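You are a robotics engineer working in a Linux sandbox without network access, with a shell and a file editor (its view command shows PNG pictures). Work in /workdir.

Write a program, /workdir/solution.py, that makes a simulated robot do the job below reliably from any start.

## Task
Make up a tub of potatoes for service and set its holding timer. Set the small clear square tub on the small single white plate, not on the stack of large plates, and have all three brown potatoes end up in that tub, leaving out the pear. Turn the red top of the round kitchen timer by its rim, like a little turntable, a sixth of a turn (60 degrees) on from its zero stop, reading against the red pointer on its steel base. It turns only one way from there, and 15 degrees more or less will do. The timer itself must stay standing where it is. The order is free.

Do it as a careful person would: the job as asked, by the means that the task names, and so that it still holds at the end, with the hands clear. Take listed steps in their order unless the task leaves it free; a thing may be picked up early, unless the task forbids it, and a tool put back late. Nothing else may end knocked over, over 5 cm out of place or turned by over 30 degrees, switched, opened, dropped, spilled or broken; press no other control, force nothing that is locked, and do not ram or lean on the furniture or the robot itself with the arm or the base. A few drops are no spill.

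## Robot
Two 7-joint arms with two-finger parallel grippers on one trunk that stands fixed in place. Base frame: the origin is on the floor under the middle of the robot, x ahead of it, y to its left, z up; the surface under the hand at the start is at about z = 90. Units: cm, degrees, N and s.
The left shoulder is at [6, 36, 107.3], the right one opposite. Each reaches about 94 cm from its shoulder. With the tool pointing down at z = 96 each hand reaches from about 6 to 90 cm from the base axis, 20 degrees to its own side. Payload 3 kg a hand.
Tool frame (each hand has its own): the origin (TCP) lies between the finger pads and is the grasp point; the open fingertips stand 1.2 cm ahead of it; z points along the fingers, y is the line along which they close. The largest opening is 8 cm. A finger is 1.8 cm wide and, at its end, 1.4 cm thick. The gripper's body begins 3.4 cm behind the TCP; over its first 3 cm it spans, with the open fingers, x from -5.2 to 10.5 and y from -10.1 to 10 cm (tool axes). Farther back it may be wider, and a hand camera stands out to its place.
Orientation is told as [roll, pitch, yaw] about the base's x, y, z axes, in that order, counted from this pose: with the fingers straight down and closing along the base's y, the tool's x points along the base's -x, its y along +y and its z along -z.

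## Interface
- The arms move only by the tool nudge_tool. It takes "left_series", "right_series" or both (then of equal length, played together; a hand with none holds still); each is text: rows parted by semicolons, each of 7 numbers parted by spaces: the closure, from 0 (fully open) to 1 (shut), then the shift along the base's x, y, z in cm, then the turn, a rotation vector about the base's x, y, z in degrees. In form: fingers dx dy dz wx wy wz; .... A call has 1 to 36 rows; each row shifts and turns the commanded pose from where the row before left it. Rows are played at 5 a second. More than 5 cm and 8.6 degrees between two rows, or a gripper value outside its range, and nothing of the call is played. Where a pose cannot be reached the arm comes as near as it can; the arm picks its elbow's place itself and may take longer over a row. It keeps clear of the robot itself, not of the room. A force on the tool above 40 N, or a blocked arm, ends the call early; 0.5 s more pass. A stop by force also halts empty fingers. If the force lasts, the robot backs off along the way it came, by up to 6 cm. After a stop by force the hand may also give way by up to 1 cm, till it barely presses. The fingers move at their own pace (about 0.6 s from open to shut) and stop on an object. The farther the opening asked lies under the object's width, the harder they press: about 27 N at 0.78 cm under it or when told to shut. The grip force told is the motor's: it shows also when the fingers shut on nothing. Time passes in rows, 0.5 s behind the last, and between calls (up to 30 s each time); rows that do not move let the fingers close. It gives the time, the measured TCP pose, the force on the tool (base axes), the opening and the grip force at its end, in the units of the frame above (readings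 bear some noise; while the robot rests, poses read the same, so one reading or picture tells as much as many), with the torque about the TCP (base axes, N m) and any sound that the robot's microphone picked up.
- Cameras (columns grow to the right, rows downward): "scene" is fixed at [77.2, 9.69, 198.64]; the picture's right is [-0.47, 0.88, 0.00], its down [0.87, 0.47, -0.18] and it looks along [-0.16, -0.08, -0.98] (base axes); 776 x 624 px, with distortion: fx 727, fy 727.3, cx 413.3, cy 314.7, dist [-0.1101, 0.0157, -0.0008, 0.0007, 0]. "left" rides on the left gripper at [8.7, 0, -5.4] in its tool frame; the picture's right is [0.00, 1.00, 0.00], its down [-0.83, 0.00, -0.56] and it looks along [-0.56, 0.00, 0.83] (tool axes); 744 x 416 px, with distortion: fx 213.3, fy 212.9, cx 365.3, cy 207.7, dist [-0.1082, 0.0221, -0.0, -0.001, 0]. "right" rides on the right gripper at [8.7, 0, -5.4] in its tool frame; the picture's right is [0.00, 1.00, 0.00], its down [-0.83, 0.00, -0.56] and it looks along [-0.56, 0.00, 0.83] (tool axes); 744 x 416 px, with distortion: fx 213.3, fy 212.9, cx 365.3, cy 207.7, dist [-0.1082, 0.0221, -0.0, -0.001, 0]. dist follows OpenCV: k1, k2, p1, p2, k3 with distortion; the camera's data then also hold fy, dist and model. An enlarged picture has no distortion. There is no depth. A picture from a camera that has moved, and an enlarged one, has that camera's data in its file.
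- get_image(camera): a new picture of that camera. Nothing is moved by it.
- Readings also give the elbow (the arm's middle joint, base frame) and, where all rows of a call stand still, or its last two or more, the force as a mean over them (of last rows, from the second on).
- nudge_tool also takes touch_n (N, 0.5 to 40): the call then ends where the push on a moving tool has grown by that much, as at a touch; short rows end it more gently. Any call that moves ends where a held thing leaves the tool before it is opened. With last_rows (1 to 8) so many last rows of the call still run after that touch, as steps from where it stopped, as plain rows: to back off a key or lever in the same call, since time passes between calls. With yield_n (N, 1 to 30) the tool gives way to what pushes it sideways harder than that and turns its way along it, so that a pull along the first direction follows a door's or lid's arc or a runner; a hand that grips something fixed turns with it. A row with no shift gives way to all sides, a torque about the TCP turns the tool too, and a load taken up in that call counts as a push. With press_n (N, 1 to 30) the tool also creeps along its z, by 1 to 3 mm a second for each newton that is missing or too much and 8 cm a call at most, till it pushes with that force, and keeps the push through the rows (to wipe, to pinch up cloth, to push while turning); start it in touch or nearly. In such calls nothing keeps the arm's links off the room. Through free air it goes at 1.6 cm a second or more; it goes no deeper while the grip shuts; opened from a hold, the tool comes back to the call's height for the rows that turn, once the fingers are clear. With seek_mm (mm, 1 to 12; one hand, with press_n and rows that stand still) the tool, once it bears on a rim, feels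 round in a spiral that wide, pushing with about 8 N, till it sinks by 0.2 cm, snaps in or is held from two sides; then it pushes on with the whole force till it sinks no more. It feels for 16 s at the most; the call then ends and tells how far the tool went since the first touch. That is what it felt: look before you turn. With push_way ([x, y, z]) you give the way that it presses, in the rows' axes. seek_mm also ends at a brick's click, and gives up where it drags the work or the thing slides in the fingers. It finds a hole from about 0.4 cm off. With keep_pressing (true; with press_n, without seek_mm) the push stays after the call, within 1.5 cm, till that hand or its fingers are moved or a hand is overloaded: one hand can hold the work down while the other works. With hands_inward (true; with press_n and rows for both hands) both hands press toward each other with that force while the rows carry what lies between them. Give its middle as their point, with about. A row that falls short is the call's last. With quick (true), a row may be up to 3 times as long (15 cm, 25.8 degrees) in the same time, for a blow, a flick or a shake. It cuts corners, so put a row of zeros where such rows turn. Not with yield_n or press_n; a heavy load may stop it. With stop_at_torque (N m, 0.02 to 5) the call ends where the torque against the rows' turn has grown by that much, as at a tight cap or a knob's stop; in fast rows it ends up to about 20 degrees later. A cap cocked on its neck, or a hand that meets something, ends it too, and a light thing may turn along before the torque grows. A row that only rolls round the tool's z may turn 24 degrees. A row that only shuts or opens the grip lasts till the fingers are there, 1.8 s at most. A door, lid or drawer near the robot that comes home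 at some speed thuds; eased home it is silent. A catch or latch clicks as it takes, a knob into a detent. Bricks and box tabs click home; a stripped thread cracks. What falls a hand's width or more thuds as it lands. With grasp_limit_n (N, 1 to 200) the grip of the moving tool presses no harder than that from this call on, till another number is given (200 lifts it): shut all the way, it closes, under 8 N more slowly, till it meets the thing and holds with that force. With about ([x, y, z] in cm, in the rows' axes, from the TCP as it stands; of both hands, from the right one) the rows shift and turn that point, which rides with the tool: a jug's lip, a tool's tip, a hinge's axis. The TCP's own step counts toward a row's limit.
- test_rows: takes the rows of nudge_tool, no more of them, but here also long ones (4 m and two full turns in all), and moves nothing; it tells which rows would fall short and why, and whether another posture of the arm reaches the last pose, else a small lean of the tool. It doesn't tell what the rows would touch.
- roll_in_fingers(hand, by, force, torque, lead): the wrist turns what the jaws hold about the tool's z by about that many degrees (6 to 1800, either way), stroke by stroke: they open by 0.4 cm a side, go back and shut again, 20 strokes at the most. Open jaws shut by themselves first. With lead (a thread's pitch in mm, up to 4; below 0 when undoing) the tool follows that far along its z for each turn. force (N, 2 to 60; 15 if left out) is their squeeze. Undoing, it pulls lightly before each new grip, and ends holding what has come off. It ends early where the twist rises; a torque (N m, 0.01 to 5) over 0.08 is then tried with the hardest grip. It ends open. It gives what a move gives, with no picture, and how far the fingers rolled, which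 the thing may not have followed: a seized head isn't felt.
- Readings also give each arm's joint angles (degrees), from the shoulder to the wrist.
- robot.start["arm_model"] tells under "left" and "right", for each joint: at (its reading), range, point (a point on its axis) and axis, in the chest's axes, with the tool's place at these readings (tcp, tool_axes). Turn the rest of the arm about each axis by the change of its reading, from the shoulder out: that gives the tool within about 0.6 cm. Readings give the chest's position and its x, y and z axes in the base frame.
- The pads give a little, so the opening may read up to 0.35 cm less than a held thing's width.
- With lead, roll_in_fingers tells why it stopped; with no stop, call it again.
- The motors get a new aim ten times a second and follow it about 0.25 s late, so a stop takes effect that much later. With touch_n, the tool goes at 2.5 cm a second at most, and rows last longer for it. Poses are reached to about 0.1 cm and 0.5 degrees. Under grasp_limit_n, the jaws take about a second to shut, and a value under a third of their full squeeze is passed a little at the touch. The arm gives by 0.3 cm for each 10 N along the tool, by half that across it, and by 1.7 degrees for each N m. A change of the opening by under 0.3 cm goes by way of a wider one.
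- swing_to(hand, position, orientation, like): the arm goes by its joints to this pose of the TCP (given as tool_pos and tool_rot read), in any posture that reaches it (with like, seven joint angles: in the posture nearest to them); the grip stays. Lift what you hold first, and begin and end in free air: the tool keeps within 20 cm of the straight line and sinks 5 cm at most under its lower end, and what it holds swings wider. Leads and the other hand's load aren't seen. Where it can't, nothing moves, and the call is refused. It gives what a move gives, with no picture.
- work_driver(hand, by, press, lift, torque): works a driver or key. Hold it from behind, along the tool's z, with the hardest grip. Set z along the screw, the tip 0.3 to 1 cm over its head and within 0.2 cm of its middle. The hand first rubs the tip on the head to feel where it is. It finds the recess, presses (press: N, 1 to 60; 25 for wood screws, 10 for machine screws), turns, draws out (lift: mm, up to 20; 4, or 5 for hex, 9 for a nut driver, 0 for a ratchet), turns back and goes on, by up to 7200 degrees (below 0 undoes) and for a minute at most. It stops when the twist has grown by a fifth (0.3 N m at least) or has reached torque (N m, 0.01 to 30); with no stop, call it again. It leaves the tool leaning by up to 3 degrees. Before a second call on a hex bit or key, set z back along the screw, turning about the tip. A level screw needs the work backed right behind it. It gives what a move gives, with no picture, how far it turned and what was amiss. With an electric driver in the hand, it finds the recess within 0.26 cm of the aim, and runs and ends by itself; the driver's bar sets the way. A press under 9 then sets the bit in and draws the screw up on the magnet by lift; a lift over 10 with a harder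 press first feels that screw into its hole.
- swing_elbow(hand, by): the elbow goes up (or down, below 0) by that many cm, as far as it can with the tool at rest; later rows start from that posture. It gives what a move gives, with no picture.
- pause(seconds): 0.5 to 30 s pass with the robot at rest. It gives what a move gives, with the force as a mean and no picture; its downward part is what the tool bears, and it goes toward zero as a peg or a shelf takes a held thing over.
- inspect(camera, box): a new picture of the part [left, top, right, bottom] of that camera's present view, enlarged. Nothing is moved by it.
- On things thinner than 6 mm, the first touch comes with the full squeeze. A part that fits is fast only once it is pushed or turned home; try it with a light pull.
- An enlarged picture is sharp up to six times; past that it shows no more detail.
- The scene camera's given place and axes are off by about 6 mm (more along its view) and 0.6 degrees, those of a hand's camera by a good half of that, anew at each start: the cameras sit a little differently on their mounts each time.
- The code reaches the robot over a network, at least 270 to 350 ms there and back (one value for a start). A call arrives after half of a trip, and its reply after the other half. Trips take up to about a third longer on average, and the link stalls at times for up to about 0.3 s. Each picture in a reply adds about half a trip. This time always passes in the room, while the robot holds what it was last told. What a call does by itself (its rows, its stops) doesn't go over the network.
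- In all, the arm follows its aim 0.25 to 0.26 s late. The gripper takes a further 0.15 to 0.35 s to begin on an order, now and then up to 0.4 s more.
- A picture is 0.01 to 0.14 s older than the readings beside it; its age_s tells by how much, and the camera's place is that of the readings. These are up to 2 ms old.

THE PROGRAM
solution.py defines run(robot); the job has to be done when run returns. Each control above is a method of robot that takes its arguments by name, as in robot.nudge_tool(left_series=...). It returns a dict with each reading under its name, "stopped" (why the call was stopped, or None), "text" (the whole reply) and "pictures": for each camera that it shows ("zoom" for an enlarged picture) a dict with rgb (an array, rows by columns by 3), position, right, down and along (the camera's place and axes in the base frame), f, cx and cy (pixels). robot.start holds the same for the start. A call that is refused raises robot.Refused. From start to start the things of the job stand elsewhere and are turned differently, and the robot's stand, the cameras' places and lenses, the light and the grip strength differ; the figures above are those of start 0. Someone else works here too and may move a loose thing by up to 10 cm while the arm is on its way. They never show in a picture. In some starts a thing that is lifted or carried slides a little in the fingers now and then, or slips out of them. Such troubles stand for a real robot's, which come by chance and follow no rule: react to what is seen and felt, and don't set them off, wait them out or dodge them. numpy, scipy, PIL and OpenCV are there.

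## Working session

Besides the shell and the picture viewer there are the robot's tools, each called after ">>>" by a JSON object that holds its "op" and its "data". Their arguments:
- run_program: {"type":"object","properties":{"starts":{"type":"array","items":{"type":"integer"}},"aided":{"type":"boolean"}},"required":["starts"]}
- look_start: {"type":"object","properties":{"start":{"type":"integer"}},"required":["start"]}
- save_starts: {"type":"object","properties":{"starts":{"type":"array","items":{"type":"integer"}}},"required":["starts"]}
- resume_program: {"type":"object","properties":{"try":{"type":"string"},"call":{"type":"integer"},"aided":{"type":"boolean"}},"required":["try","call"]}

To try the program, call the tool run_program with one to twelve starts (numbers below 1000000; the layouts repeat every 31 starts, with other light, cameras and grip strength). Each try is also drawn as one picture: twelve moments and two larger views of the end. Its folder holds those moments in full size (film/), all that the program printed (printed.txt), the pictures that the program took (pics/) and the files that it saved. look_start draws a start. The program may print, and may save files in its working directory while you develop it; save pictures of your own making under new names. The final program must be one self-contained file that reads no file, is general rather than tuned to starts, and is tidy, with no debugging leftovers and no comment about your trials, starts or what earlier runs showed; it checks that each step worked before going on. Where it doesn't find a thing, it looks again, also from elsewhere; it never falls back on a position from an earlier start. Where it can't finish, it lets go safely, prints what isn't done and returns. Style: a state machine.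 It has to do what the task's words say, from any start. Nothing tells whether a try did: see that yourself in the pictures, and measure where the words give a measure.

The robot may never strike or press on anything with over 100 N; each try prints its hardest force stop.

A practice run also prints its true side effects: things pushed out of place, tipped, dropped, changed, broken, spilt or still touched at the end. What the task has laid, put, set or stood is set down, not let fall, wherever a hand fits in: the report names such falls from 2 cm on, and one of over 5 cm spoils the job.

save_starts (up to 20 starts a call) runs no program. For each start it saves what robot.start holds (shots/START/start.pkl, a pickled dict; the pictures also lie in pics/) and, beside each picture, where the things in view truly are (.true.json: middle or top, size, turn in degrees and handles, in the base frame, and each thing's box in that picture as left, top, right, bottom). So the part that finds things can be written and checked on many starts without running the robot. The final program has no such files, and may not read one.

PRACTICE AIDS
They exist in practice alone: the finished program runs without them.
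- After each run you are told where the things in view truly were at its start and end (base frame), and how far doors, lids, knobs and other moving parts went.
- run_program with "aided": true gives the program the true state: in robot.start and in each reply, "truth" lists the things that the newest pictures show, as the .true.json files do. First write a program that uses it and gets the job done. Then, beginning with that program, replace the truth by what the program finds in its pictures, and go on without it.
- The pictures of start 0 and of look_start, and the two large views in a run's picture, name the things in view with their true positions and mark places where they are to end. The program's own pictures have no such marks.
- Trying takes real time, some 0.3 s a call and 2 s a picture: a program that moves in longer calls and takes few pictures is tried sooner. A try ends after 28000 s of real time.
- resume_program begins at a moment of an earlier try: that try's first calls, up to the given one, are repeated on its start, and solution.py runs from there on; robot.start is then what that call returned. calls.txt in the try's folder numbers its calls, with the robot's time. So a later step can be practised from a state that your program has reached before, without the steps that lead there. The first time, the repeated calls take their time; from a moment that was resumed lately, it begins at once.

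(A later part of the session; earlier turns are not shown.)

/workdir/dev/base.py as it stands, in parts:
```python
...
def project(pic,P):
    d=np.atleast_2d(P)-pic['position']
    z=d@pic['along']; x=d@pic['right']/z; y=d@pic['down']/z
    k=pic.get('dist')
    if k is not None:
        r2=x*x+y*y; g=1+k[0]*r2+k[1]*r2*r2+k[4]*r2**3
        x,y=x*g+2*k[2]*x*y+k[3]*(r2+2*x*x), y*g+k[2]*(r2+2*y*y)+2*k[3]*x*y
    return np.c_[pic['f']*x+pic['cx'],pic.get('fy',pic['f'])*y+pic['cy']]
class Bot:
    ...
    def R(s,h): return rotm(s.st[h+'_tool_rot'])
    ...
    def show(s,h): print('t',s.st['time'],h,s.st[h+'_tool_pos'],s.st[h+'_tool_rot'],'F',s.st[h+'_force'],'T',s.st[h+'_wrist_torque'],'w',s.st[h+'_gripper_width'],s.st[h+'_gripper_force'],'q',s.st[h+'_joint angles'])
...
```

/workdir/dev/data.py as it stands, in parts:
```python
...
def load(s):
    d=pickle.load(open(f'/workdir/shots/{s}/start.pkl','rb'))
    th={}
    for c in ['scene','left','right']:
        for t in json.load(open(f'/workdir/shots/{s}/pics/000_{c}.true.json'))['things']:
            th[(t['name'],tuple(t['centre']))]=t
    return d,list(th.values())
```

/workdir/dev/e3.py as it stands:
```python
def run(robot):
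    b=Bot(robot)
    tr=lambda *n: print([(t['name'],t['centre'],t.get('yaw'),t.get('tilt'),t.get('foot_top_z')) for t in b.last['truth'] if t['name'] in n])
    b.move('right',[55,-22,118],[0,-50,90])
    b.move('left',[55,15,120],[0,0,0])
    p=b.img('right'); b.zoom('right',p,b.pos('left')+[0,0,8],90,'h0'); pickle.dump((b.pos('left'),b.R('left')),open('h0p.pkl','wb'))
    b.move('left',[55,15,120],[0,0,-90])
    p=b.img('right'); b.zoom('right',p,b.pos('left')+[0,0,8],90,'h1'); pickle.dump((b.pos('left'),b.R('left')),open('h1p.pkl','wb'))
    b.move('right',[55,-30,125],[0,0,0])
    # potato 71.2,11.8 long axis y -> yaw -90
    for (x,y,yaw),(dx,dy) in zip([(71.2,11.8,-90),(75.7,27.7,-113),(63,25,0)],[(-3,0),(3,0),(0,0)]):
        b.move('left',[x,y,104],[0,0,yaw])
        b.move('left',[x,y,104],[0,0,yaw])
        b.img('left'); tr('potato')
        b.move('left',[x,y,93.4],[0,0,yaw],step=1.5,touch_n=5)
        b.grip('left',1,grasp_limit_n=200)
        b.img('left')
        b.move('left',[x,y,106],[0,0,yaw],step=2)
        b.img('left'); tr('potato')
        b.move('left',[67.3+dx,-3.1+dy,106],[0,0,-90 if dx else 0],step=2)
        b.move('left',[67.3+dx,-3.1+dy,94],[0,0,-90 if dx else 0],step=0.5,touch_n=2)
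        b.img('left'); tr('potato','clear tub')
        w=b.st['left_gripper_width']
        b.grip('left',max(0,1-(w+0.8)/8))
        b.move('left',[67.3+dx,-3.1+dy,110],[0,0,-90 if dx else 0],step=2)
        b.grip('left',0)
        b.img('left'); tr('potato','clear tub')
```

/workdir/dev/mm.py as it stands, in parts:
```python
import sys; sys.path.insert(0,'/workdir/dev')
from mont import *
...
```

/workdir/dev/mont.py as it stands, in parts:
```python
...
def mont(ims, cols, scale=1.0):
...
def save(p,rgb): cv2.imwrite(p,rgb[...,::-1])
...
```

View /workdir/view/a.png

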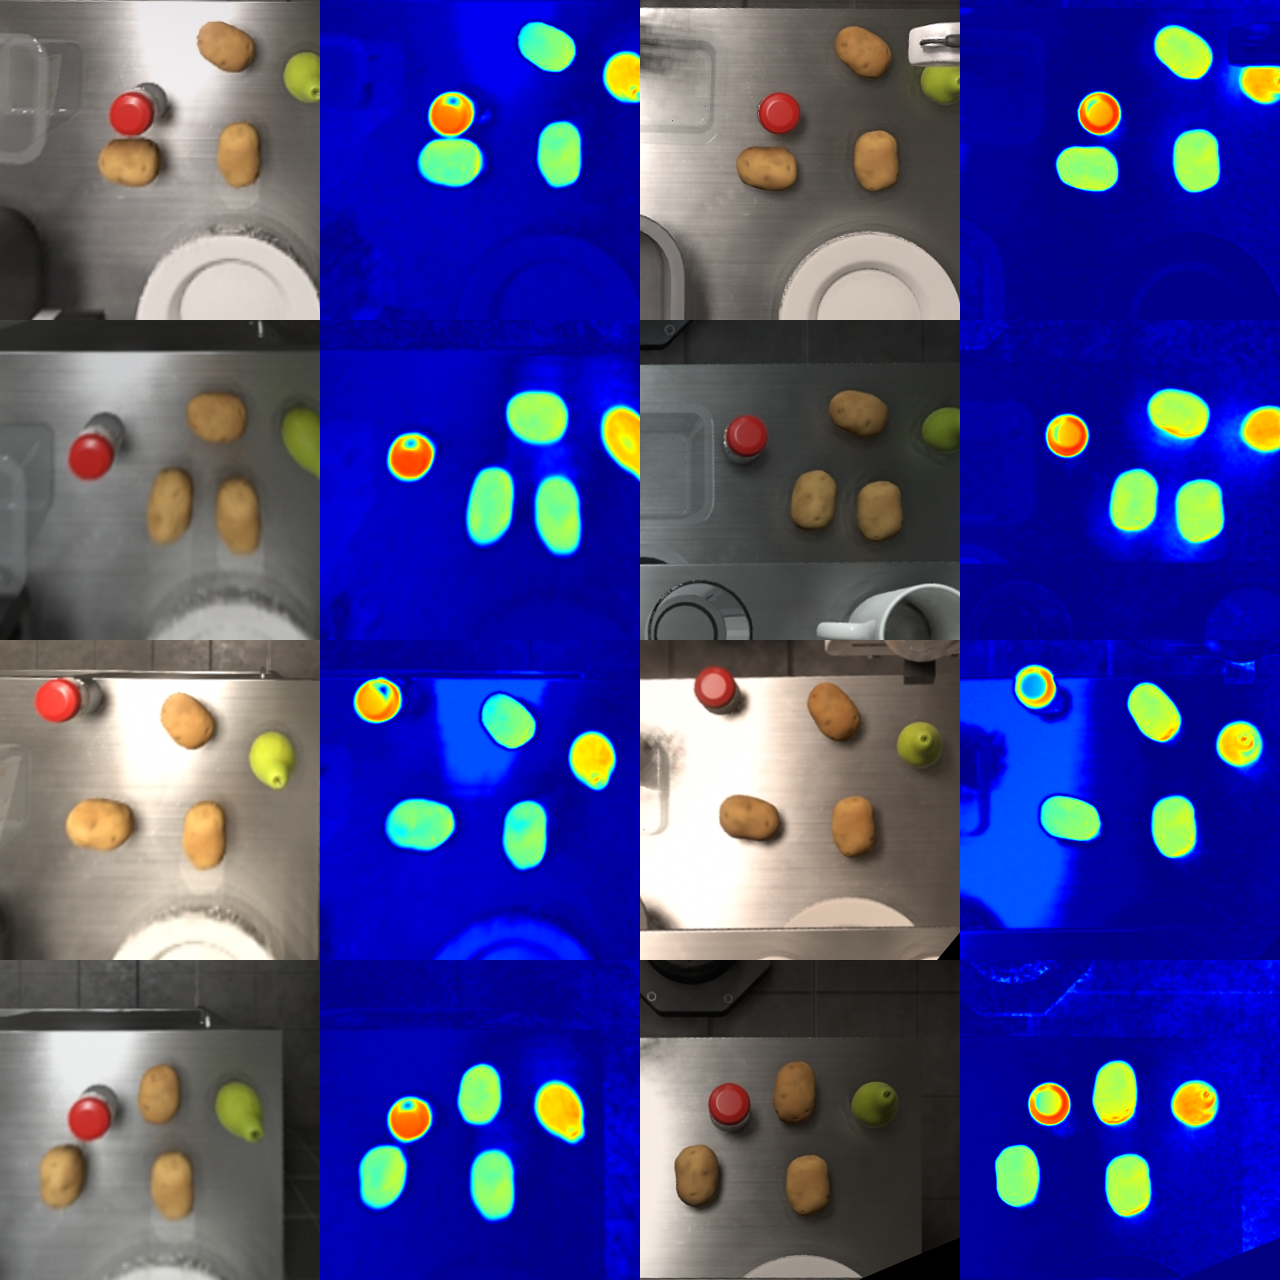

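```bash
cd /workdir; mkdir -p src; cat > src/a_head.py <<'E'
"""Make up a tub of potatoes on the side plate and set the kitchen timer.

A state machine (class Job) looks at the counter, takes the next thing that is
not done, does it and looks again. Lengths are in cm and angles in degrees, in
the robot's base frame.
"""
from dataclasses import dataclass
from itertools import product

import cv2
import numpy as np
from scipy import ndimage, optimize
from scipy.spatial import Delaunay
from scipy.spatial.transform import Rotation

COUNTER_Z = 90.0
WORK_AREA = (42.0, 98.0, -52.0, 56.0)  # x from, x to, y from, y to

PLATE_RADIUS, PLATE_HEIGHT = 9.93, 1.9
STACK_RADIUS, STACK_HEIGHT = 13.5, 5.5
TUB_OUTER, TUB_INNER = (8.8, 8.1, 3.4), (7.25, 6.58, 2.1)  # half sides, corner radius
TUB_HEIGHT = 10.0
TUB_SEAT = 1.0  # how much higher the tub stands on the plate
POTATO = (4.55, 3.25, 2.65)  # half axes
POTATOES = 3
TIMER_RADIUS, TIMER_HEIGHT = 3.1, 6.3

E
cat > src/b_geom.py <<'E'

# ---------------------------------------------------------------- geometry

def heading(degrees):
    """Level unit vector at that angle from the base's x."""
    return np.array([np.cos(np.radians(degrees)), np.sin(np.radians(degrees))])


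def bearing(vector):
    return float(np.degrees(np.arctan2(vector[1], vector[0])))


def wrap(angle, period=360.0):
    return (angle + period / 2) % period - period / 2


def turned(points, degrees):
    c, s = heading(degrees)
    return np.asarray(points) @ np.array([[c, s], [-s, c]])


def distance(a, b):
    return float(np.linalg.norm(np.subtract(a, b)))


def at_height(xy, z):
    xy = np.asarray(xy, float)
    return np.concatenate([xy, np.full(xy.shape[:-1] + (1,), z)], axis=-1)


def box_distance(points, shape):
    """Signed distance of level points from a rounded rectangle."""
    half_x, half_y, radius = shape
    q = np.abs(points) - (half_x - radius, half_y - radius)
    return np.linalg.norm(np.maximum(q, 0), axis=-1) + np.minimum(q.max(axis=-1), 0) - radius


def outline(shape, spacing=0.4):
    """Points and outward normals round a rounded rectangle (or a circle)."""
    half_x, half_y, radius = shape
    corner = np.array([half_x - radius, half_y - radius])
    points, normals = [], []
    signs = [(1, 1), (-1, 1), (-1, -1), (1, -1)]
    for k, sign in enumerate(signs):
        arc = heading(90 * k + np.arange(0, 90, np.degrees(spacing / radius))).T
        start, end = corner * sign, corner * signs[(k + 1) % 4]
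        shares = np.linspace(0, 1, int(distance(start, end) / spacing), endpoint=False)
        normal = heading(90 * k + 90)
        points += [start + radius * arc, start + np.outer(shares, end - start) + radius * normal]
        normals += [arc, np.tile(normal, (len(shares), 1))]
    return np.vstack(points), np.vstack(normals)


@dataclass(eq=False)
class Thing:
    kind: str
    xy: np.ndarray
    yaw: float = 0.0
    top: float = COUNTER_Z
    quality: float = 1.0

E
cat > src/c_vision.py <<'E'

# ------------------------------------------------------------------ vision

class Grid:
    """A level raster over part of the counter; rows run along x."""

    def __init__(self, area, step):
        self.step = step
        self.origin = np.array([area[0], area[2]])
        axes = np.arange(area[0], area[1], step), np.arange(area[2], area[3], step)
        self.xy = np.stack(np.meshgrid(*axes, indexing="ij"), axis=-1)

    @classmethod
    def around(cls, xy, half, step):
        return cls((xy[0] - half, xy[0] + half, xy[1] - half, xy[1] + half), step)

    def sample(self, raster, points):
        return ndimage.map_coordinates(raster, ((points - self.origin) / self.step).T, order=1)


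class View:
    """One white-balanced picture, with its camera and the parts that show the room."""

    HUES = {"potato": (19, 50), "timer": (-16, 14), "pear": (55, 100)}

    def __init__(self, picture, tool=None):
        self.camera = picture
        self.position = np.asarray(picture["position"], float)
        rgb = picture["rgb"].astype(np.float32)
        grey = rgb.mean(axis=2)
        neutral = (grey > 25) & (rgb.max(axis=2) < 240) & (np.ptp(rgb, axis=2) < 0.4 * grey)
        if neutral.any():
            rgb /= np.median(rgb[neutral] / grey[neutral][:, None], axis=0)
        self.rgb = rgb
        self.tone = np.log(grey + 12)
        self.hsv = cv2.cvtColor(cv2.GaussianBlur(rgb, (0, 0), 0.8) / 255, cv2.COLOR_RGB2HSV)
        self.open = np.ones(grey.shape, np.float32)
        if tool is not None:
            self._mask_hand(*tool)

    def _mask_hand(self, tcp, axes, opening):
        def cover(corners):
            pixels = self.project(tcp + np.array(corners) @ axes.T)
            cv2.fillConvexPoly(self.open, cv2.convexHull(pixels.astype(np.int32)), 0)

        for side in (-1, 1):
            cover([(x, side * (opening / 2 + y), z) for x in (-1.3, 1.3)
                   for y, z in ((-0.4, 1.7), (1.8, 1.7), (3.3, -3.0), (0.3, -3.4))])
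        edge = self.project(tcp + axes @ (-1.8, 0.0, -2.9))
        self.open[int(edge[1]):] = 0

    def project(self, points):
        """Pixels of base points; far outside the picture for those that it cannot show."""
        c = self.camera
        offset = np.asarray(points, float) - self.position
        depth = np.maximum(offset @ c["along"], 1e-3)
        x, y = offset @ c["right"] / depth, offset @ c["down"] / depth
        r2 = x * x + y * y
        if c.get("dist") is not None:
            k1, k2, p1, p2, k3 = c["dist"]
            gain = 1 + r2 * (k1 + r2 * (k2 + r2 * k3))
            x, y = (x * gain + 2 * p1 * x * y + p2 * (r2 + 2 * x * x),
                    y * gain + p1 * (r2 + 2 * y * y) + 2 * p2 * x * y)
        pixels = np.stack([c["f"] * x + c["cx"], c.get("fy", c["f"]) * y + c["cy"]], axis=-1)
        return np.where((r2 < 5)[..., None], pixels, -1e3)

    def sample(self, points, *images):
        pixels = self.project(points).astype(np.float32)
        return [cv2.remap(image, pixels[..., 0], pixels[..., 1], cv2.INTER_LINEAR)
                for image in images]

    def colour(self, kind):
        low, high = self.HUES[kind]
        hue = wrap(self.hsv[..., 0])
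        vivid = (self.hsv[..., 1] > 0.36) & (self.hsv[..., 2] > 0.1)
        return (vivid & (hue > low) & (hue < high)).astype(np.float32) * self.open

    def edges(self, grid, z):
        """Edge directions in the level plane at z, as complex numbers of length up to 1."""
        tone, shown, chroma = self.sample(at_height(grid.xy, z), self.tone, self.open,
                                          np.ascontiguousarray(self.hsv[..., 1]))
        blur = 0.16 / grid.step
        slope = (ndimage.gaussian_filter(tone, blur, order=(1, 0))
                 + 1j * ndimage.gaussian_filter(tone, blur, order=(0, 1))) / grid.step
        usable = ndimage.minimum_filter((shown > 0.99) & (chroma < 0.36), int(0.8 / grid.step) | 1)
        return slope * usable, usable


def lumps(view, kind, height, depth, size):
    """Rounded things of a colour, as (middle, yaw, half axes, whole), for the plane at height.

    depth is their vertical half axis and size their level half axes. A blob that is large
    enough for several is split.
    """
    grid = Grid(WORK_AREA, 0.15)
    mask, shown = view.sample(at_height(grid.xy, height), view.colour(kind), view.open)
    mask = ndimage.binary_fill_holes(ndimage.binary_opening(mask > 0.5, iterations=3))
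    border = ~ndimage.binary_erosion(shown > 0.99, iterations=3)
    labels, count = ndimage.label(mask)
    rise = view.position[2] - height
    found = []
    for label in range(1, count + 1):
        blob = labels == label
        slant = np.linalg.norm(grid.xy[blob].mean(axis=0) - view.position[:2]) / rise
        single = np.pi * np.prod(size) * np.hypot(1, slant * depth / np.mean(size))
        share = blob.sum() * grid.step ** 2 / single
        if share < 0.3:
            continue
        for part in split_blob(blob, int(np.clip(share + 0.35, 1, POTATOES)), size[1] / grid.step):
            points = grid.xy[part]
            seen = points.mean(axis=0)
            offset = (view.position[:2] - seen) * (1 - (depth / rise) ** 2)
            middle = view.position[:2] - offset
            shift = seen - middle
            form = ((4 * np.cov(points.T) - np.outer(shift, shift)) * (rise ** 2 - depth ** 2)
                    - depth ** 2 * np.outer(offset, offset)) / rise ** 2
            squares, axes = np.linalg.eigh(form)
            halves = np.sqrt(np.maximum(squares[::-1], 0))
            found.append((middle, bearing(axes[:, 1]), halves, not (part & border).any()))
    return found


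def split_blob(blob, parts, radius):
    """Part a blob at its waists into that many pieces."""
    if parts == 1:
        return [blob]
    depth = ndimage.distance_transform_edt(blob)
    cells = np.argwhere(blob)
    inner = depth[blob]
    for level in np.arange(0.3, 1.2, 0.05) * radius:
        cores, count = ndimage.label(depth > level)
        if count >= parts:
            nearest = ndimage.distance_transform_edt(cores == 0, return_distances=False,
                                                     return_indices=True)
            return [blob & (cores[tuple(nearest)] == k + 1) for k in range(count)]
    criteria = (cv2.TERM_CRITERIA_MAX_ITER, 30, 0)
    _, owner, _ = cv2.kmeans(cells.astype(np.float32), parts, None, criteria, 3,
                             cv2.KMEANS_PP_CENTERS)
    owners = np.full(blob.shape, -1)
    owners[blob] = owner.ravel()
    return [owners == k for k in range(parts)]


ROUNDED = {  # height of the middle, vertical half axis, level half axes, height of the top
    "potato": (POTATO[2], POTATO[2], POTATO[:2], 2 * POTATO[2]),
    "timer": (5.4, 0.9, (TIMER_RADIUS, TIMER_RADIUS), TIMER_HEIGHT),
    "pear": (4.4, 4.4, (3.3, 3.3), 9.7),
}


def find_rounded(view, kind):
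    """Potatoes, timer tops or pears on the counter; quality tells how well the shape fits."""
    height, depth, size, top = ROUNDED[kind]
    things = []
    for middle, yaw, halves, whole in lumps(view, kind, COUNTER_Z + height, depth, size):
        misfit = np.abs(halves / size - 1).max()
        things.append(Thing(kind, middle, yaw, COUNTER_Z + top, (1 - misfit) * (1 if whole else 0.6)))
    return things


class Rim:
    """A level rim of known shape, found by matching its outlines to the edges of several views."""

    def __init__(self, kind, shapes, contrast, bright):
        self.kind, self.contrast, self.bright = kind, contrast, bright
        points, normals = (np.vstack(part) for part in zip(*map(outline, shapes)))
        self.points, self.normals = points, normals[:, 0] + 1j * normals[:, 1]
        self.reach = np.linalg.norm(points, axis=1).max() + 1
        self.round = shapes[0][0] == shapes[0][2]

    def _field(self, views, grid, z):
        """Mean edge field, and where any view shows it."""
        total, weight = 0, 0
        for view in views:
            slope, usable = view.edges(grid, z)
            strength = np.hypot(np.abs(slope), self.contrast)
            total = total + (-slope / strength if self.bright else (slope / strength) ** 2)
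            weight = weight + usable
        return total / np.maximum(weight, 1), (weight > 0).astype(np.float32)

    def _expected(self, yaw):
        normals = self.normals * np.exp(1j * np.radians(yaw))
        return normals if self.bright else normals ** 2

    def _coarse(self, views, z, area):
        pad = self.reach
        grid = Grid(np.add(area, (-pad, pad, -pad, pad)), 0.25)
        field = self._field(views, grid, z)[0]
        field = cv2.GaussianBlur(np.dstack([field.real, field.imag]).astype(np.float32), (0, 0), 0.8)
        half = int(pad / grid.step)
        best = (-np.inf, None)
        for yaw in [0] if self.round else range(0, 180, 4):
            template = np.zeros((2 * half + 1, 2 * half + 1, 2), np.float32)
            rows, columns = np.round(turned(self.points, yaw) / grid.step).astype(int).T + half
            expected = self._expected(yaw)
            np.add.at(template, (rows, columns), np.c_[expected.real, expected.imag])
            score = cv2.matchTemplate(field, template, cv2.TM_CCORR)
            row, column = np.unravel_index(score.argmax(), score.shape)
            if score[row, column] > best[0]:
                best = (score[row, column], (*grid.xy[row + half, column + half], yaw))
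        return np.array(best[1])

    def find(self, views, z, near=None, within=12.0):
        """The best match, anywhere or near a place; its quality lies between 0 and 1."""
        area = WORK_AREA if near is None else np.repeat(near, 2) + within * np.array([-1, 1, -1, 1])
        guess = self._coarse(views, z, area)
        grid = Grid.around(guess, self.reach + 2, 0.1)
        field, shown = self._field(views, grid, z)

        def misfit(pose):
            points = turned(self.points, pose[2]) + pose[:2]
            match = (grid.sample(field, points) * np.conj(self._expected(pose[2]))).real
            return -match.sum() / max(grid.sample(shown, points).sum(), 0.7 * len(points))

        fits = [optimize.minimize(misfit, start, method="Nelder-Mead", options={
            "initial_simplex": start + np.vstack([np.zeros(3), np.diag([0.3, 0.3, 2.0])]),
            "xatol": 0.02, "fatol": 1e-3}) for start in (guess, guess + (0, 0, 90))]
        fit = min(fits, key=lambda f: f.fun)
        return Thing(self.kind, fit.x[:2], wrap(fit.x[2], 180), z, -fit.fun)


TUB_RIM = Rim("tub", [TUB_OUTER, TUB_INNER], contrast=0.07, bright=False)
PLATE_RIM = Rim("plate", [(PLATE_RADIUS,) * 3], contrast=0.25, bright=True)
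STACK_RIM = Rim("stack", [(STACK_RADIUS,) * 3], contrast=0.25, bright=True)

E
cat > dev/lib.py <<'E'
import glob
exec(''.join(open(f).read() for f in sorted(glob.glob('/workdir/src/*.py'))))
R0=np.diag([-1.,1.,-1.])
def rotm(rpy): return Rotation.from_euler('xyz',rpy,degrees=True).as_matrix()@R0
def mkview(d,c):
    return View(d['pictures'][c],None if c=='scene' else (np.array(d[c+'_tool_pos']),rotm(d[c+'_tool_rot']),d[c+'_gripper_width']))
E
cat > dev/t1.py <<'E'
import sys,time; sys.path.insert(0,'/workdir/dev')
from lib import *; from data import *
np.set_printoptions(precision=2,suppress=True)
for s in range(31):
    d,th=load(s); V={c:mkview(d,c) for c in ['left','right','scene']}
    T={t['name']:t for t in th}
    t0=time.time(); out=f'{s:2d} tub'
    for cs in (['right'],['left'],['scene'],['left','right']):
        r=TUB_RIM.find([V[c] for c in cs],99.9); e=r.xy-T['clear tub']['centre'][:2]
        out+=f' |{e[0]:5.1f}{e[1]:5.1f}{wrap(r.yaw-T["clear tub"]["yaw"],180):4.0f} q{r.quality:.2f}'
    out+='  plate'
    for cs in (['right'],['scene']):
        r=PLATE_RIM.find([V[c] for c in cs],91.9); e=r.xy-T['side plate']['centre'][:2]
        out+=f' |{e[0]:5.1f}{e[1]:5.1f} q{r.quality:.2f}'
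    r=STACK_RIM.find([V['left'],V['scene']],95.5,near=np.array([92,25]),within=20); e=r.xy-T['pear']['centre'][:2]
    out+=f' stack {e[0]:5.1f}{e[1]:5.1f} q{r.quality:.2f}'
    print(out,'%.1fs'%(time.time()-t0))
E
python3 dev/t1.py
```

```text
 0 tub | -0.4 -0.3  -0 q0.81 | -0.1 -0.5   1 q0.40 | 28.5 -8.9 -88 q0.57 | -0.3 -0.4  -1 q0.58  plate | -0.2 -0.5 q0.93 |  0.3 -1.9 q0.76 stack  34.7-11.2 q0.77 8.2s
 1 tub | -0.2 -0.1   0 q0.85 | -1.0  0.0  -1 q0.66 | 28.1-17.6  -5 q0.47 | -0.3 -0.1  -1 q0.58  plate | -0.1 -0.3 q0.73 | -0.1 -0.8 q0.64 stack  33.7-11.3 q0.50 7.7s
 2 tub | -0.6 -0.0  -0 q0.85 | -0.5  0.0   1 q0.39 | -2.1-16.4  45 q0.43 | -0.6  0.0   1 q0.61  plate | -0.3  0.1 q0.91 |  0.2 -0.2 q0.97 stack  36.4-11.3 q0.51 8.4s
 3 tub | -0.1 -0.3   0 q0.90 | -0.9  0.6  -1 q0.44 | -0.2-18.0  44 q0.41 | -0.2 -0.1  -0 q0.55  plate |  0.3 -0.3 q0.66 | -0.4 -2.4 q0.90 stack  33.7-11.3 q0.68 8.8s
 4 tub | -0.1  0.2   0 q0.86 |  0.2  1.0  -1 q0.42 |  1.0 -0.4   0 q0.56 | -0.0  0.2   1 q0.54  plate |  0.3 -0.3 q0.61 | 30.0 54.9 q0.35 stack  34.9-10.3 q0.60 8.1s
 5 tub |  0.0  0.1   0 q0.84 | -0.4  0.4  -1 q0.57 |-19.5 -7.4  81 q0.48 | -0.2  0.2   0 q0.61  plate | -0.0  0.5 q0.71 | -1.0 -0.8 q0.78 stack  33.4-11.1 q0.72 7.9s
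 6 tub | -0.6 -0.3  -0 q0.78 | -9.7 -8.1  -4 q0.37 | -0.6  1.2  -0 q0.88 | -0.6 -0.3   1 q0.53  plate | -0.5 -0.3 q0.83 |-27.1 42.1 q0.40 stack  34.9-10.2 q0.54 8.0s
 7 tub |  0.2  0.1  -0 q0.89 | -0.7 -0.1   1 q0.51 | -0.2  0.2  -1 q0.73 |  0.1  0.0   0 q0.57  plate |  0.3 -0.0 q0.73 |  4.9  1.7 q0.27 stack  33.7-10.7 q0.43 7.9s
 8 tub | -0.9 -0.3   0 q0.84 |-10.5 24.2  -0 q0.54 | 24.7  3.8  -2 q0.43 | -0.9 -0.4   0 q0.49  plate | -0.7 -0.2 q0.89 |  0.5 -0.5 q0.73 stack  34.1-10.7 q0.65 8.0s
 9 tub |  0.2 -0.5  -0 q0.85 |  0.2  0.4   0 q0.54 |  1.4 -0.6   0 q0.75 |  0.2 -0.5  -1 q0.55  plate |  0.0 -0.2 q0.69 |-13.9 20.5 q0.28 stack  33.9-11.2 q0.45 7.4s
10 tub |  0.2 -0.5  -0 q0.87 | -0.2  0.1   0 q0.60 |  0.8  1.0  -0 q0.63 | -0.2 -0.2   0 q0.59  plate |  0.2 -0.6 q0.88 | 29.1 12.3 q0.43 stack  34.6-10.8 q0.47 7.8s
11 tub | -0.4  0.2   0 q0.87 | -0.5  0.9  -0 q0.52 |  0.6 -0.2   1 q0.73 | -0.5  0.4  -1 q0.58  plate | -0.3  0.1 q0.86 | 32.3  3.3 q0.34 stack  35.4-11.6 q0.47 7.6s
12 tub | -0.3 -0.2  -1 q0.85 | -0.8  0.5   1 q0.49 | 23.6 -3.5  90 q0.56 | -0.4  0.1  -1 q0.52  plate |  0.1 -0.1 q0.64 | -0.9  0.9 q0.94 stack  33.0-10.7 q0.57 7.6s
13 tub | -0.3  0.0  -0 q0.88 | -0.7  0.3   0 q0.48 | -0.3  0.8  -0 q0.83 | -0.5  0.1   1 q0.58  plate | -0.1  0.1 q0.81 | 26.7 46.6 q0.31 stack  33.8-11.0 q0.58 6.8s
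14 tub | -0.3 -0.1  -0 q0.77 | -3.7-12.0  -1 q0.45 |-19.2-28.0  -3 q0.46 | -0.2 -0.3   0 q0.56  plate | -0.1 -0.4 q0.92 | -0.2 -1.9 q0.61 stack  33.2-11.9 q0.69 7.2s
15 tub |  0.4  0.4  -1 q0.79 | -8.6  3.8   1 q0.41 | -0.0  0.3  -1 q0.84 |  0.3  0.4  -1 q0.51  plate |  0.7 -0.3 q0.52 |-25.0 77.6 q0.33 stack  35.8-10.6 q0.54 6.7s
16 tub | -0.1 -0.1  -0 q0.81 |  0.0 -1.2   1 q0.43 |-25.0  5.9   1 q0.47 | -0.1 -0.0   0 q0.53  plate | -0.1 -0.2 q0.80 |  0.6 -0.4 q0.82 stack  35.3-11.4 q0.87 6.2s
17 tub | -0.3 -0.8  -0 q0.75 | -8.8-10.4  -2 q0.37 | -0.0 -0.0   0 q0.67 | -0.2 -0.9   0 q0.57  plate | -0.3 -0.7 q0.70 | 24.6 59.5 q0.36 stack  34.9-11.6 q0.46 5.4s
18 tub | -0.6  0.0  -0 q0.75 |  0.1  0.2   0 q0.49 | 29.9 -7.8  13 q0.47 | -0.6  0.2  -0 q0.52  plate | -0.6 -0.4 q0.80 | -0.4 -1.4 q0.93 stack  35.0-11.0 q0.77 5.4s
19 tub | -0.4 -0.2   0 q0.76 | -0.3  0.5  -0 q0.51 | 32.6-16.2  -6 q0.43 | -0.3  0.3  -0 q0.55  plate | -0.2  0.1 q0.87 | -1.0  0.2 q0.57 stack  34.0-10.6 q0.80 5.0s
20 tub | -0.6 -0.3  -0 q0.71 | -0.3 -0.2   1 q0.48 |-26.2  1.0 -89 q0.39 | -0.4 -0.2   1 q0.58  plate | -0.2 -0.3 q0.81 |  9.7 17.9 q0.29 stack  34.4-11.5 q0.75 5.0s
21 tub | -0.2 -0.0   0 q0.88 |-11.0 31.2  89 q0.44 | -0.5  0.8   0 q0.57 | -0.1 -0.0  -1 q0.64  plate |  0.1 -0.1 q0.75 | -0.3  0.8 q0.89 stack  34.9-11.3 q0.54 6.3s
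22 tub | -0.4 -0.1   1 q0.79 | -0.2  0.5  -0 q0.41 | -0.6-16.6  24 q0.46 | -0.3 -0.0  -0 q0.54  plate | -0.2 -0.2 q0.92 | -0.2 -1.1 q0.86 stack  33.9-11.1 q0.71 6.4s
23 tub | -0.2 -0.1  -0 q0.91 | -7.0-11.4  87 q0.44 | -1.0  0.3  -0 q0.65 | -0.1 -0.2   0 q0.71  plate |  0.1 -0.3 q0.65 | -1.1  0.5 q0.58 stack  34.8-11.0 q0.89 6.3s
24 tub | -0.3 -0.5  -1 q0.82 |  0.2 -0.2  -0 q0.57 |-21.4 10.0  -2 q0.41 | -0.1 -0.3  -0 q0.62  plate | -0.7 -0.4 q0.62 | -0.3  0.7 q0.82 stack  34.8-10.5 q0.93 5.0s
25 tub | -0.8 -0.1  -0 q0.83 | -0.2 -0.5  -1 q0.60 |  1.0 -0.5  -2 q0.56 | -0.7 -0.2  -0 q0.57  plate | -0.6  0.1 q0.95 |  1.5 -0.8 q0.53 stack  34.8-11.4 q0.84 5.7s
26 tub | -0.6 -0.3   1 q0.80 | -1.1 -0.1  -0 q0.59 |  1.3  1.0   1 q0.59 | -0.9 -0.3  -0 q0.63  plate |  0.1 -0.2 q0.65 |  1.5  0.9 q0.67 stack  33.9-11.2 q0.69 7.3s
27 tub |  0.0 -1.0  -0 q0.85 | -0.5 -0.1  -0 q0.44 |-25.2  5.5   0 q0.48 | -0.2 -1.0   0 q0.48  plate |  0.0 -1.3 q0.75 |  0.9 -1.1 q0.68 stack  35.7-12.0 q0.55 7.5s
28 tub | -0.6  0.2  -1 q0.90 | -0.3 -0.6   0 q0.60 |  0.7  0.8  -0 q0.70 | -0.5 -0.2  -0 q0.53  plate | -0.4 -0.1 q0.84 |  5.3 -1.1 q0.31 stack  34.0-11.5 q0.77 7.0s
29 tub |  0.2 -0.1  -0 q0.84 | -0.8  0.2   1 q0.52 |  0.8 -0.8   0 q0.61 |  0.2 -0.0   0 q0.59  plate |  0.4 -0.4 q0.71 |  0.9 -1.1 q0.89 stack  32.4-11.1 q0.53 7.1s
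30 tub | -0.1 -0.1  -1 q0.71 |  0.1 -0.4  -1 q0.46 | 29.1 -5.5  88 q0.43 | -0.0 -0.1  -1 q0.57  plate |  0.0 -0.4 q0.86 |-20.0  4.1 q0.31 stack  35.1-10.6 q0.88 7.2s
```

```bash
cd /workdir; cat > dev/t2.py <<'E'
import sys,time; sys.path.insert(0,'/workdir/dev')
from lib import *; from data import *; from mont import *
np.set_printoptions(precision=2,suppress=True)
ims=[]
# rectify the finger faces (tool plane x=+0.9) 
ys,zs=np.meshgrid(np.arange(-8,8,.02),np.arange(3.2,-3.6,-.02))
for s,c in [(27,'right'),(27,'left'),(15,'right'),(8,'right'),(17,'right'),(17,'left'),(3,'right'),(9,'left')]:
    d,th=load(s); v=mkview(d,c)
    p=np.array(d[c+'_tool_pos']); R=rotm(d[c+'_tool_rot'])
    print(s,c,(v.position-p)@R, np.array(v.camera['along'])@R,v.camera['f'],v.camera['cx'],v.camera['cy'],d[c+'_gripper_width'])
    P=p+np.stack([np.full(ys.shape,.9),ys,zs],-1)@R.T
    im,=v.sample(P,d['pictures'][c]['rgb']); im=(255*(im/255.)**.6).astype(np.uint8)
    for y in range(-8,8):
        for z in range(-3,4): cv2.circle(im,(int((y+8)*50),int((3.2-z)*50)),2 if y%4 or z else 4,(255,255,0),-1)
    ims.append(im)
save('view/a.png',mont(ims,2,1))
E
python3 dev/t2.py
```

```text
27 right [ 8.65  0.1  -5.38] [-0.56  0.    0.83] 213.3 365.3 207.7 7.99
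27 left [ 8.62 -0.05 -5.36] [-0.56 -0.    0.83] 213.3 365.3 207.7 8.0
15 right [ 8.61  0.07 -5.36] [-0.56  0.    0.83] 213.3 365.3 207.7 8.01
8 right [ 8.71 -0.03 -5.36] [-0.56 -0.    0.83] 213.3 365.3 207.7 8.0
17 right [ 8.66  0.08 -5.4 ] [-0.56  0.    0.83] 213.3 365.3 207.7 8.0
17 left [ 8.63 -0.06 -5.35] [-0.56  0.    0.83] 213.3 365.3 207.7 8.01
3 right [ 8.65  0.12 -5.35] [-0.56 -0.    0.83] 213.3 365.3 207.7 8.02
9 left [ 8.63  0.01 -5.36] [-0.56  0.    0.83] 213.3 365.3 207.7 8.0
```

View /workdir/view/a.png

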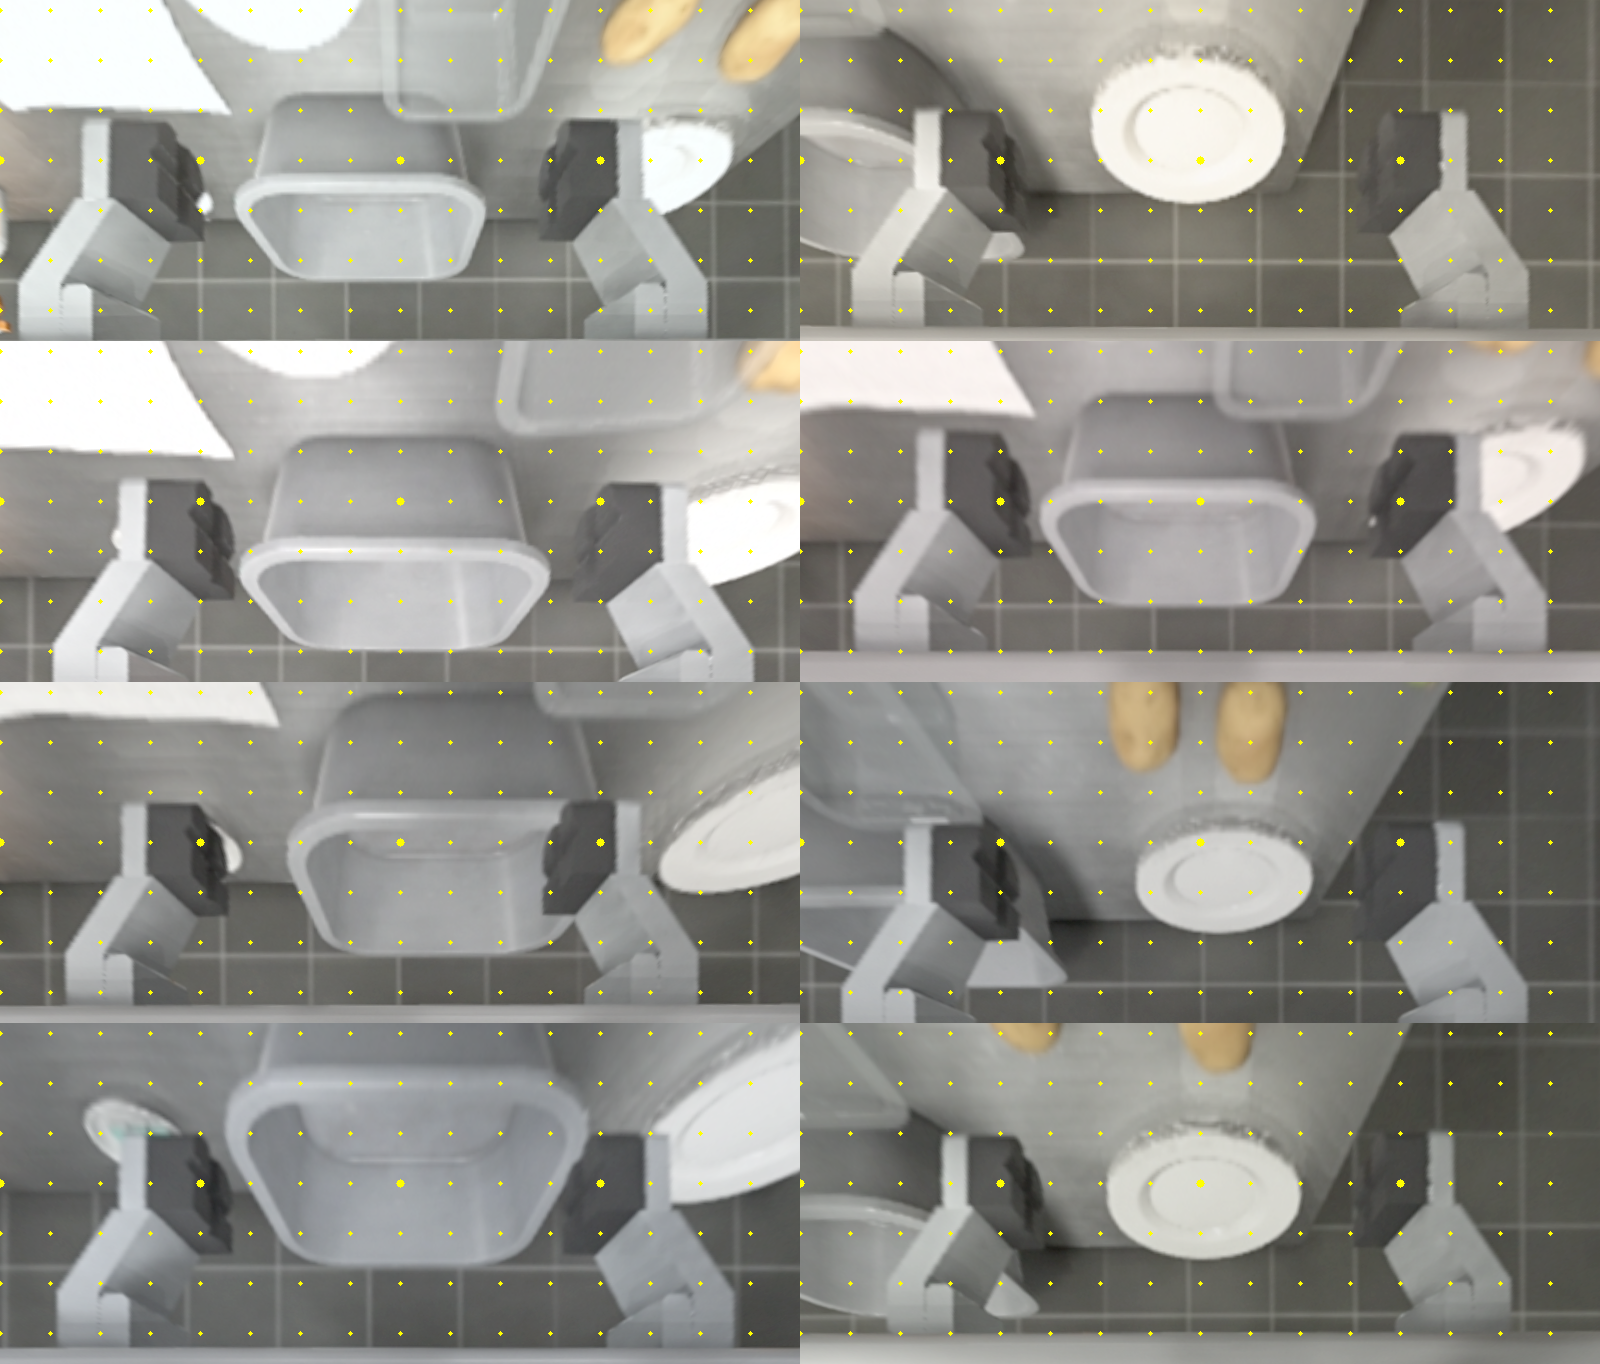

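```bash
cd /workdir; python3 - <<'E'
p='src/c_vision.py'; s=open(p).read()
s=s.replace('''def lumps(view''','''FINGER_EDGES = (  # ends in tool axes (y from the pad's face), and whether dark turns light there
    ((0.9, 0.93, 0.9), (0.9, 0.93, -0.4), True),
    ((0.8, 0.93, -0.5), (-0.7, 0.93, -0.5), True),
    ((0.9, 0.1, 1.0), (0.9, 1.3, 1.0), False),
    ((0.9, 1.42, 0.9), (0.9, 1.42, -0.4), False),
    ((0.9, 1.5, -0.6), (0.9, 2.6, -2.1), False),
    ((0.9, 2.65, -2.3), (0.9, 2.65, -3.0), False),
)


def mount_error(view, tcp, axes, opening):
    """How far a hand camera truly sits from its given place (tool axes), read off the fingers."""
    middles, sides, signed = [], [], []
    for side, (start, end, dark_to_light) in product((-1, 1), FINGER_EDGES):
        line = (np.linspace(start, end, 8) + (0, opening / 2, 0)) * (1, side, 1)
        points = tcp + line @ axes.T
        across = np.cross(points[-1] - points[0], points[0] - view.position) * side
        middles.append(points)
        sides.append(np.tile(0.06 * across / np.linalg.norm(across), (len(points), 1)))
        signed += [dark_to_light] * len(points)
    middles, sides, signed = np.vstack(middles), np.vstack(sides), np.array(signed)
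    tone = cv2.GaussianBlur(view.tone, (0, 0), 0.7)

    def match(errors):
        points = middles - (np.atleast_2d(errors) @ axes.T)[:, None]
        step = view.sample(points + sides, tone)[0] - view.sample(points - sides, tone)[0]
        step = step / np.hypot(step, 0.35)
        return np.where(signed, 2 * step, np.abs(step)).mean(axis=1)

    best = np.zeros(3)
    for span, count in ((1.3, 27), (0.15, 13)):
        errors = best + np.array(list(product(np.linspace(-span, span, count), repeat=3)))
        scores = match(errors)
        best = errors[scores.argmax()]
    return best, scores.max()


def lumps(view''')
open(p,'w').write(s)
E
cat > dev/t3.py <<'E'
import sys,time; sys.path.insert(0,'/workdir/dev')
from lib import *; from data import *; from mont import *
np.set_printoptions(precision=2,suppress=True)
ys,zs=np.meshgrid(np.arange(-8,8,.01),np.arange(2.2,-3.6,-.01))
acc=0; E=[]; Q=[]
for s in range(31):
  d,th=load(s)
  for c in ('left','right'):
    v=mkview(d,c)
    p=np.array(d[c+'_tool_pos']); R=rotm(d[c+'_tool_rot'])
    e,q=mount_error(v,p,R,8.0); E.append(e); Q.append(q)
    v.position=v.position+R@e
    P=p+np.stack([np.full(ys.shape,.9),ys,zs],-1)@R.T
    im,=v.sample(P,d['pictures'][c]['rgb']); acc=acc+(255*(im/255.)**.6)/62
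E=np.array(E); print(E.mean(0),E.std(0),np.abs(E).max(0),np.sort(Q))
im=acc.astype(np.uint8)
for a,b,_ in FINGER_EDGES:
    for sd in(-1,1):
        for q in np.linspace(a,b,8):
            q=(q+(0,4,0))*(1,sd,1); C=np.array([8.65,0,-5.37]); q=C+(q-C)*(C[0]-.9)/(C[0]-q[0])
            cv2.circle(im,(int((q[1]+8)*100),int((2.2-q[2])*100)),2,(255,0,0),-1)
save('view/a.png',im)
E
time python3 dev/t3.py
```

```text
[-0.05  0.01  0.03] [0.33 0.24 0.41] [0.93 0.72 1.  ] [1.03 1.03 1.04 1.05 1.05 1.06 1.06 1.06 1.06 1.07 1.07 1.07 1.08 1.08
 1.08 1.08 1.09 1.09 1.09 1.09 1.09 1.09 1.1  1.1  1.1  1.1  1.1  1.1
 1.1  1.1  1.1  1.1  1.11 1.11 1.11 1.11 1.11 1.12 1.12 1.12 1.12 1.12
 1.12 1.12 1.12 1.12 1.13 1.13 1.13 1.14 1.14 1.14 1.14 1.15 1.15 1.15
 1.15 1.15 1.16 1.18 1.18 1.19]
real	1m24.287s
user	1m4.128s
sys	0m19.287s
```

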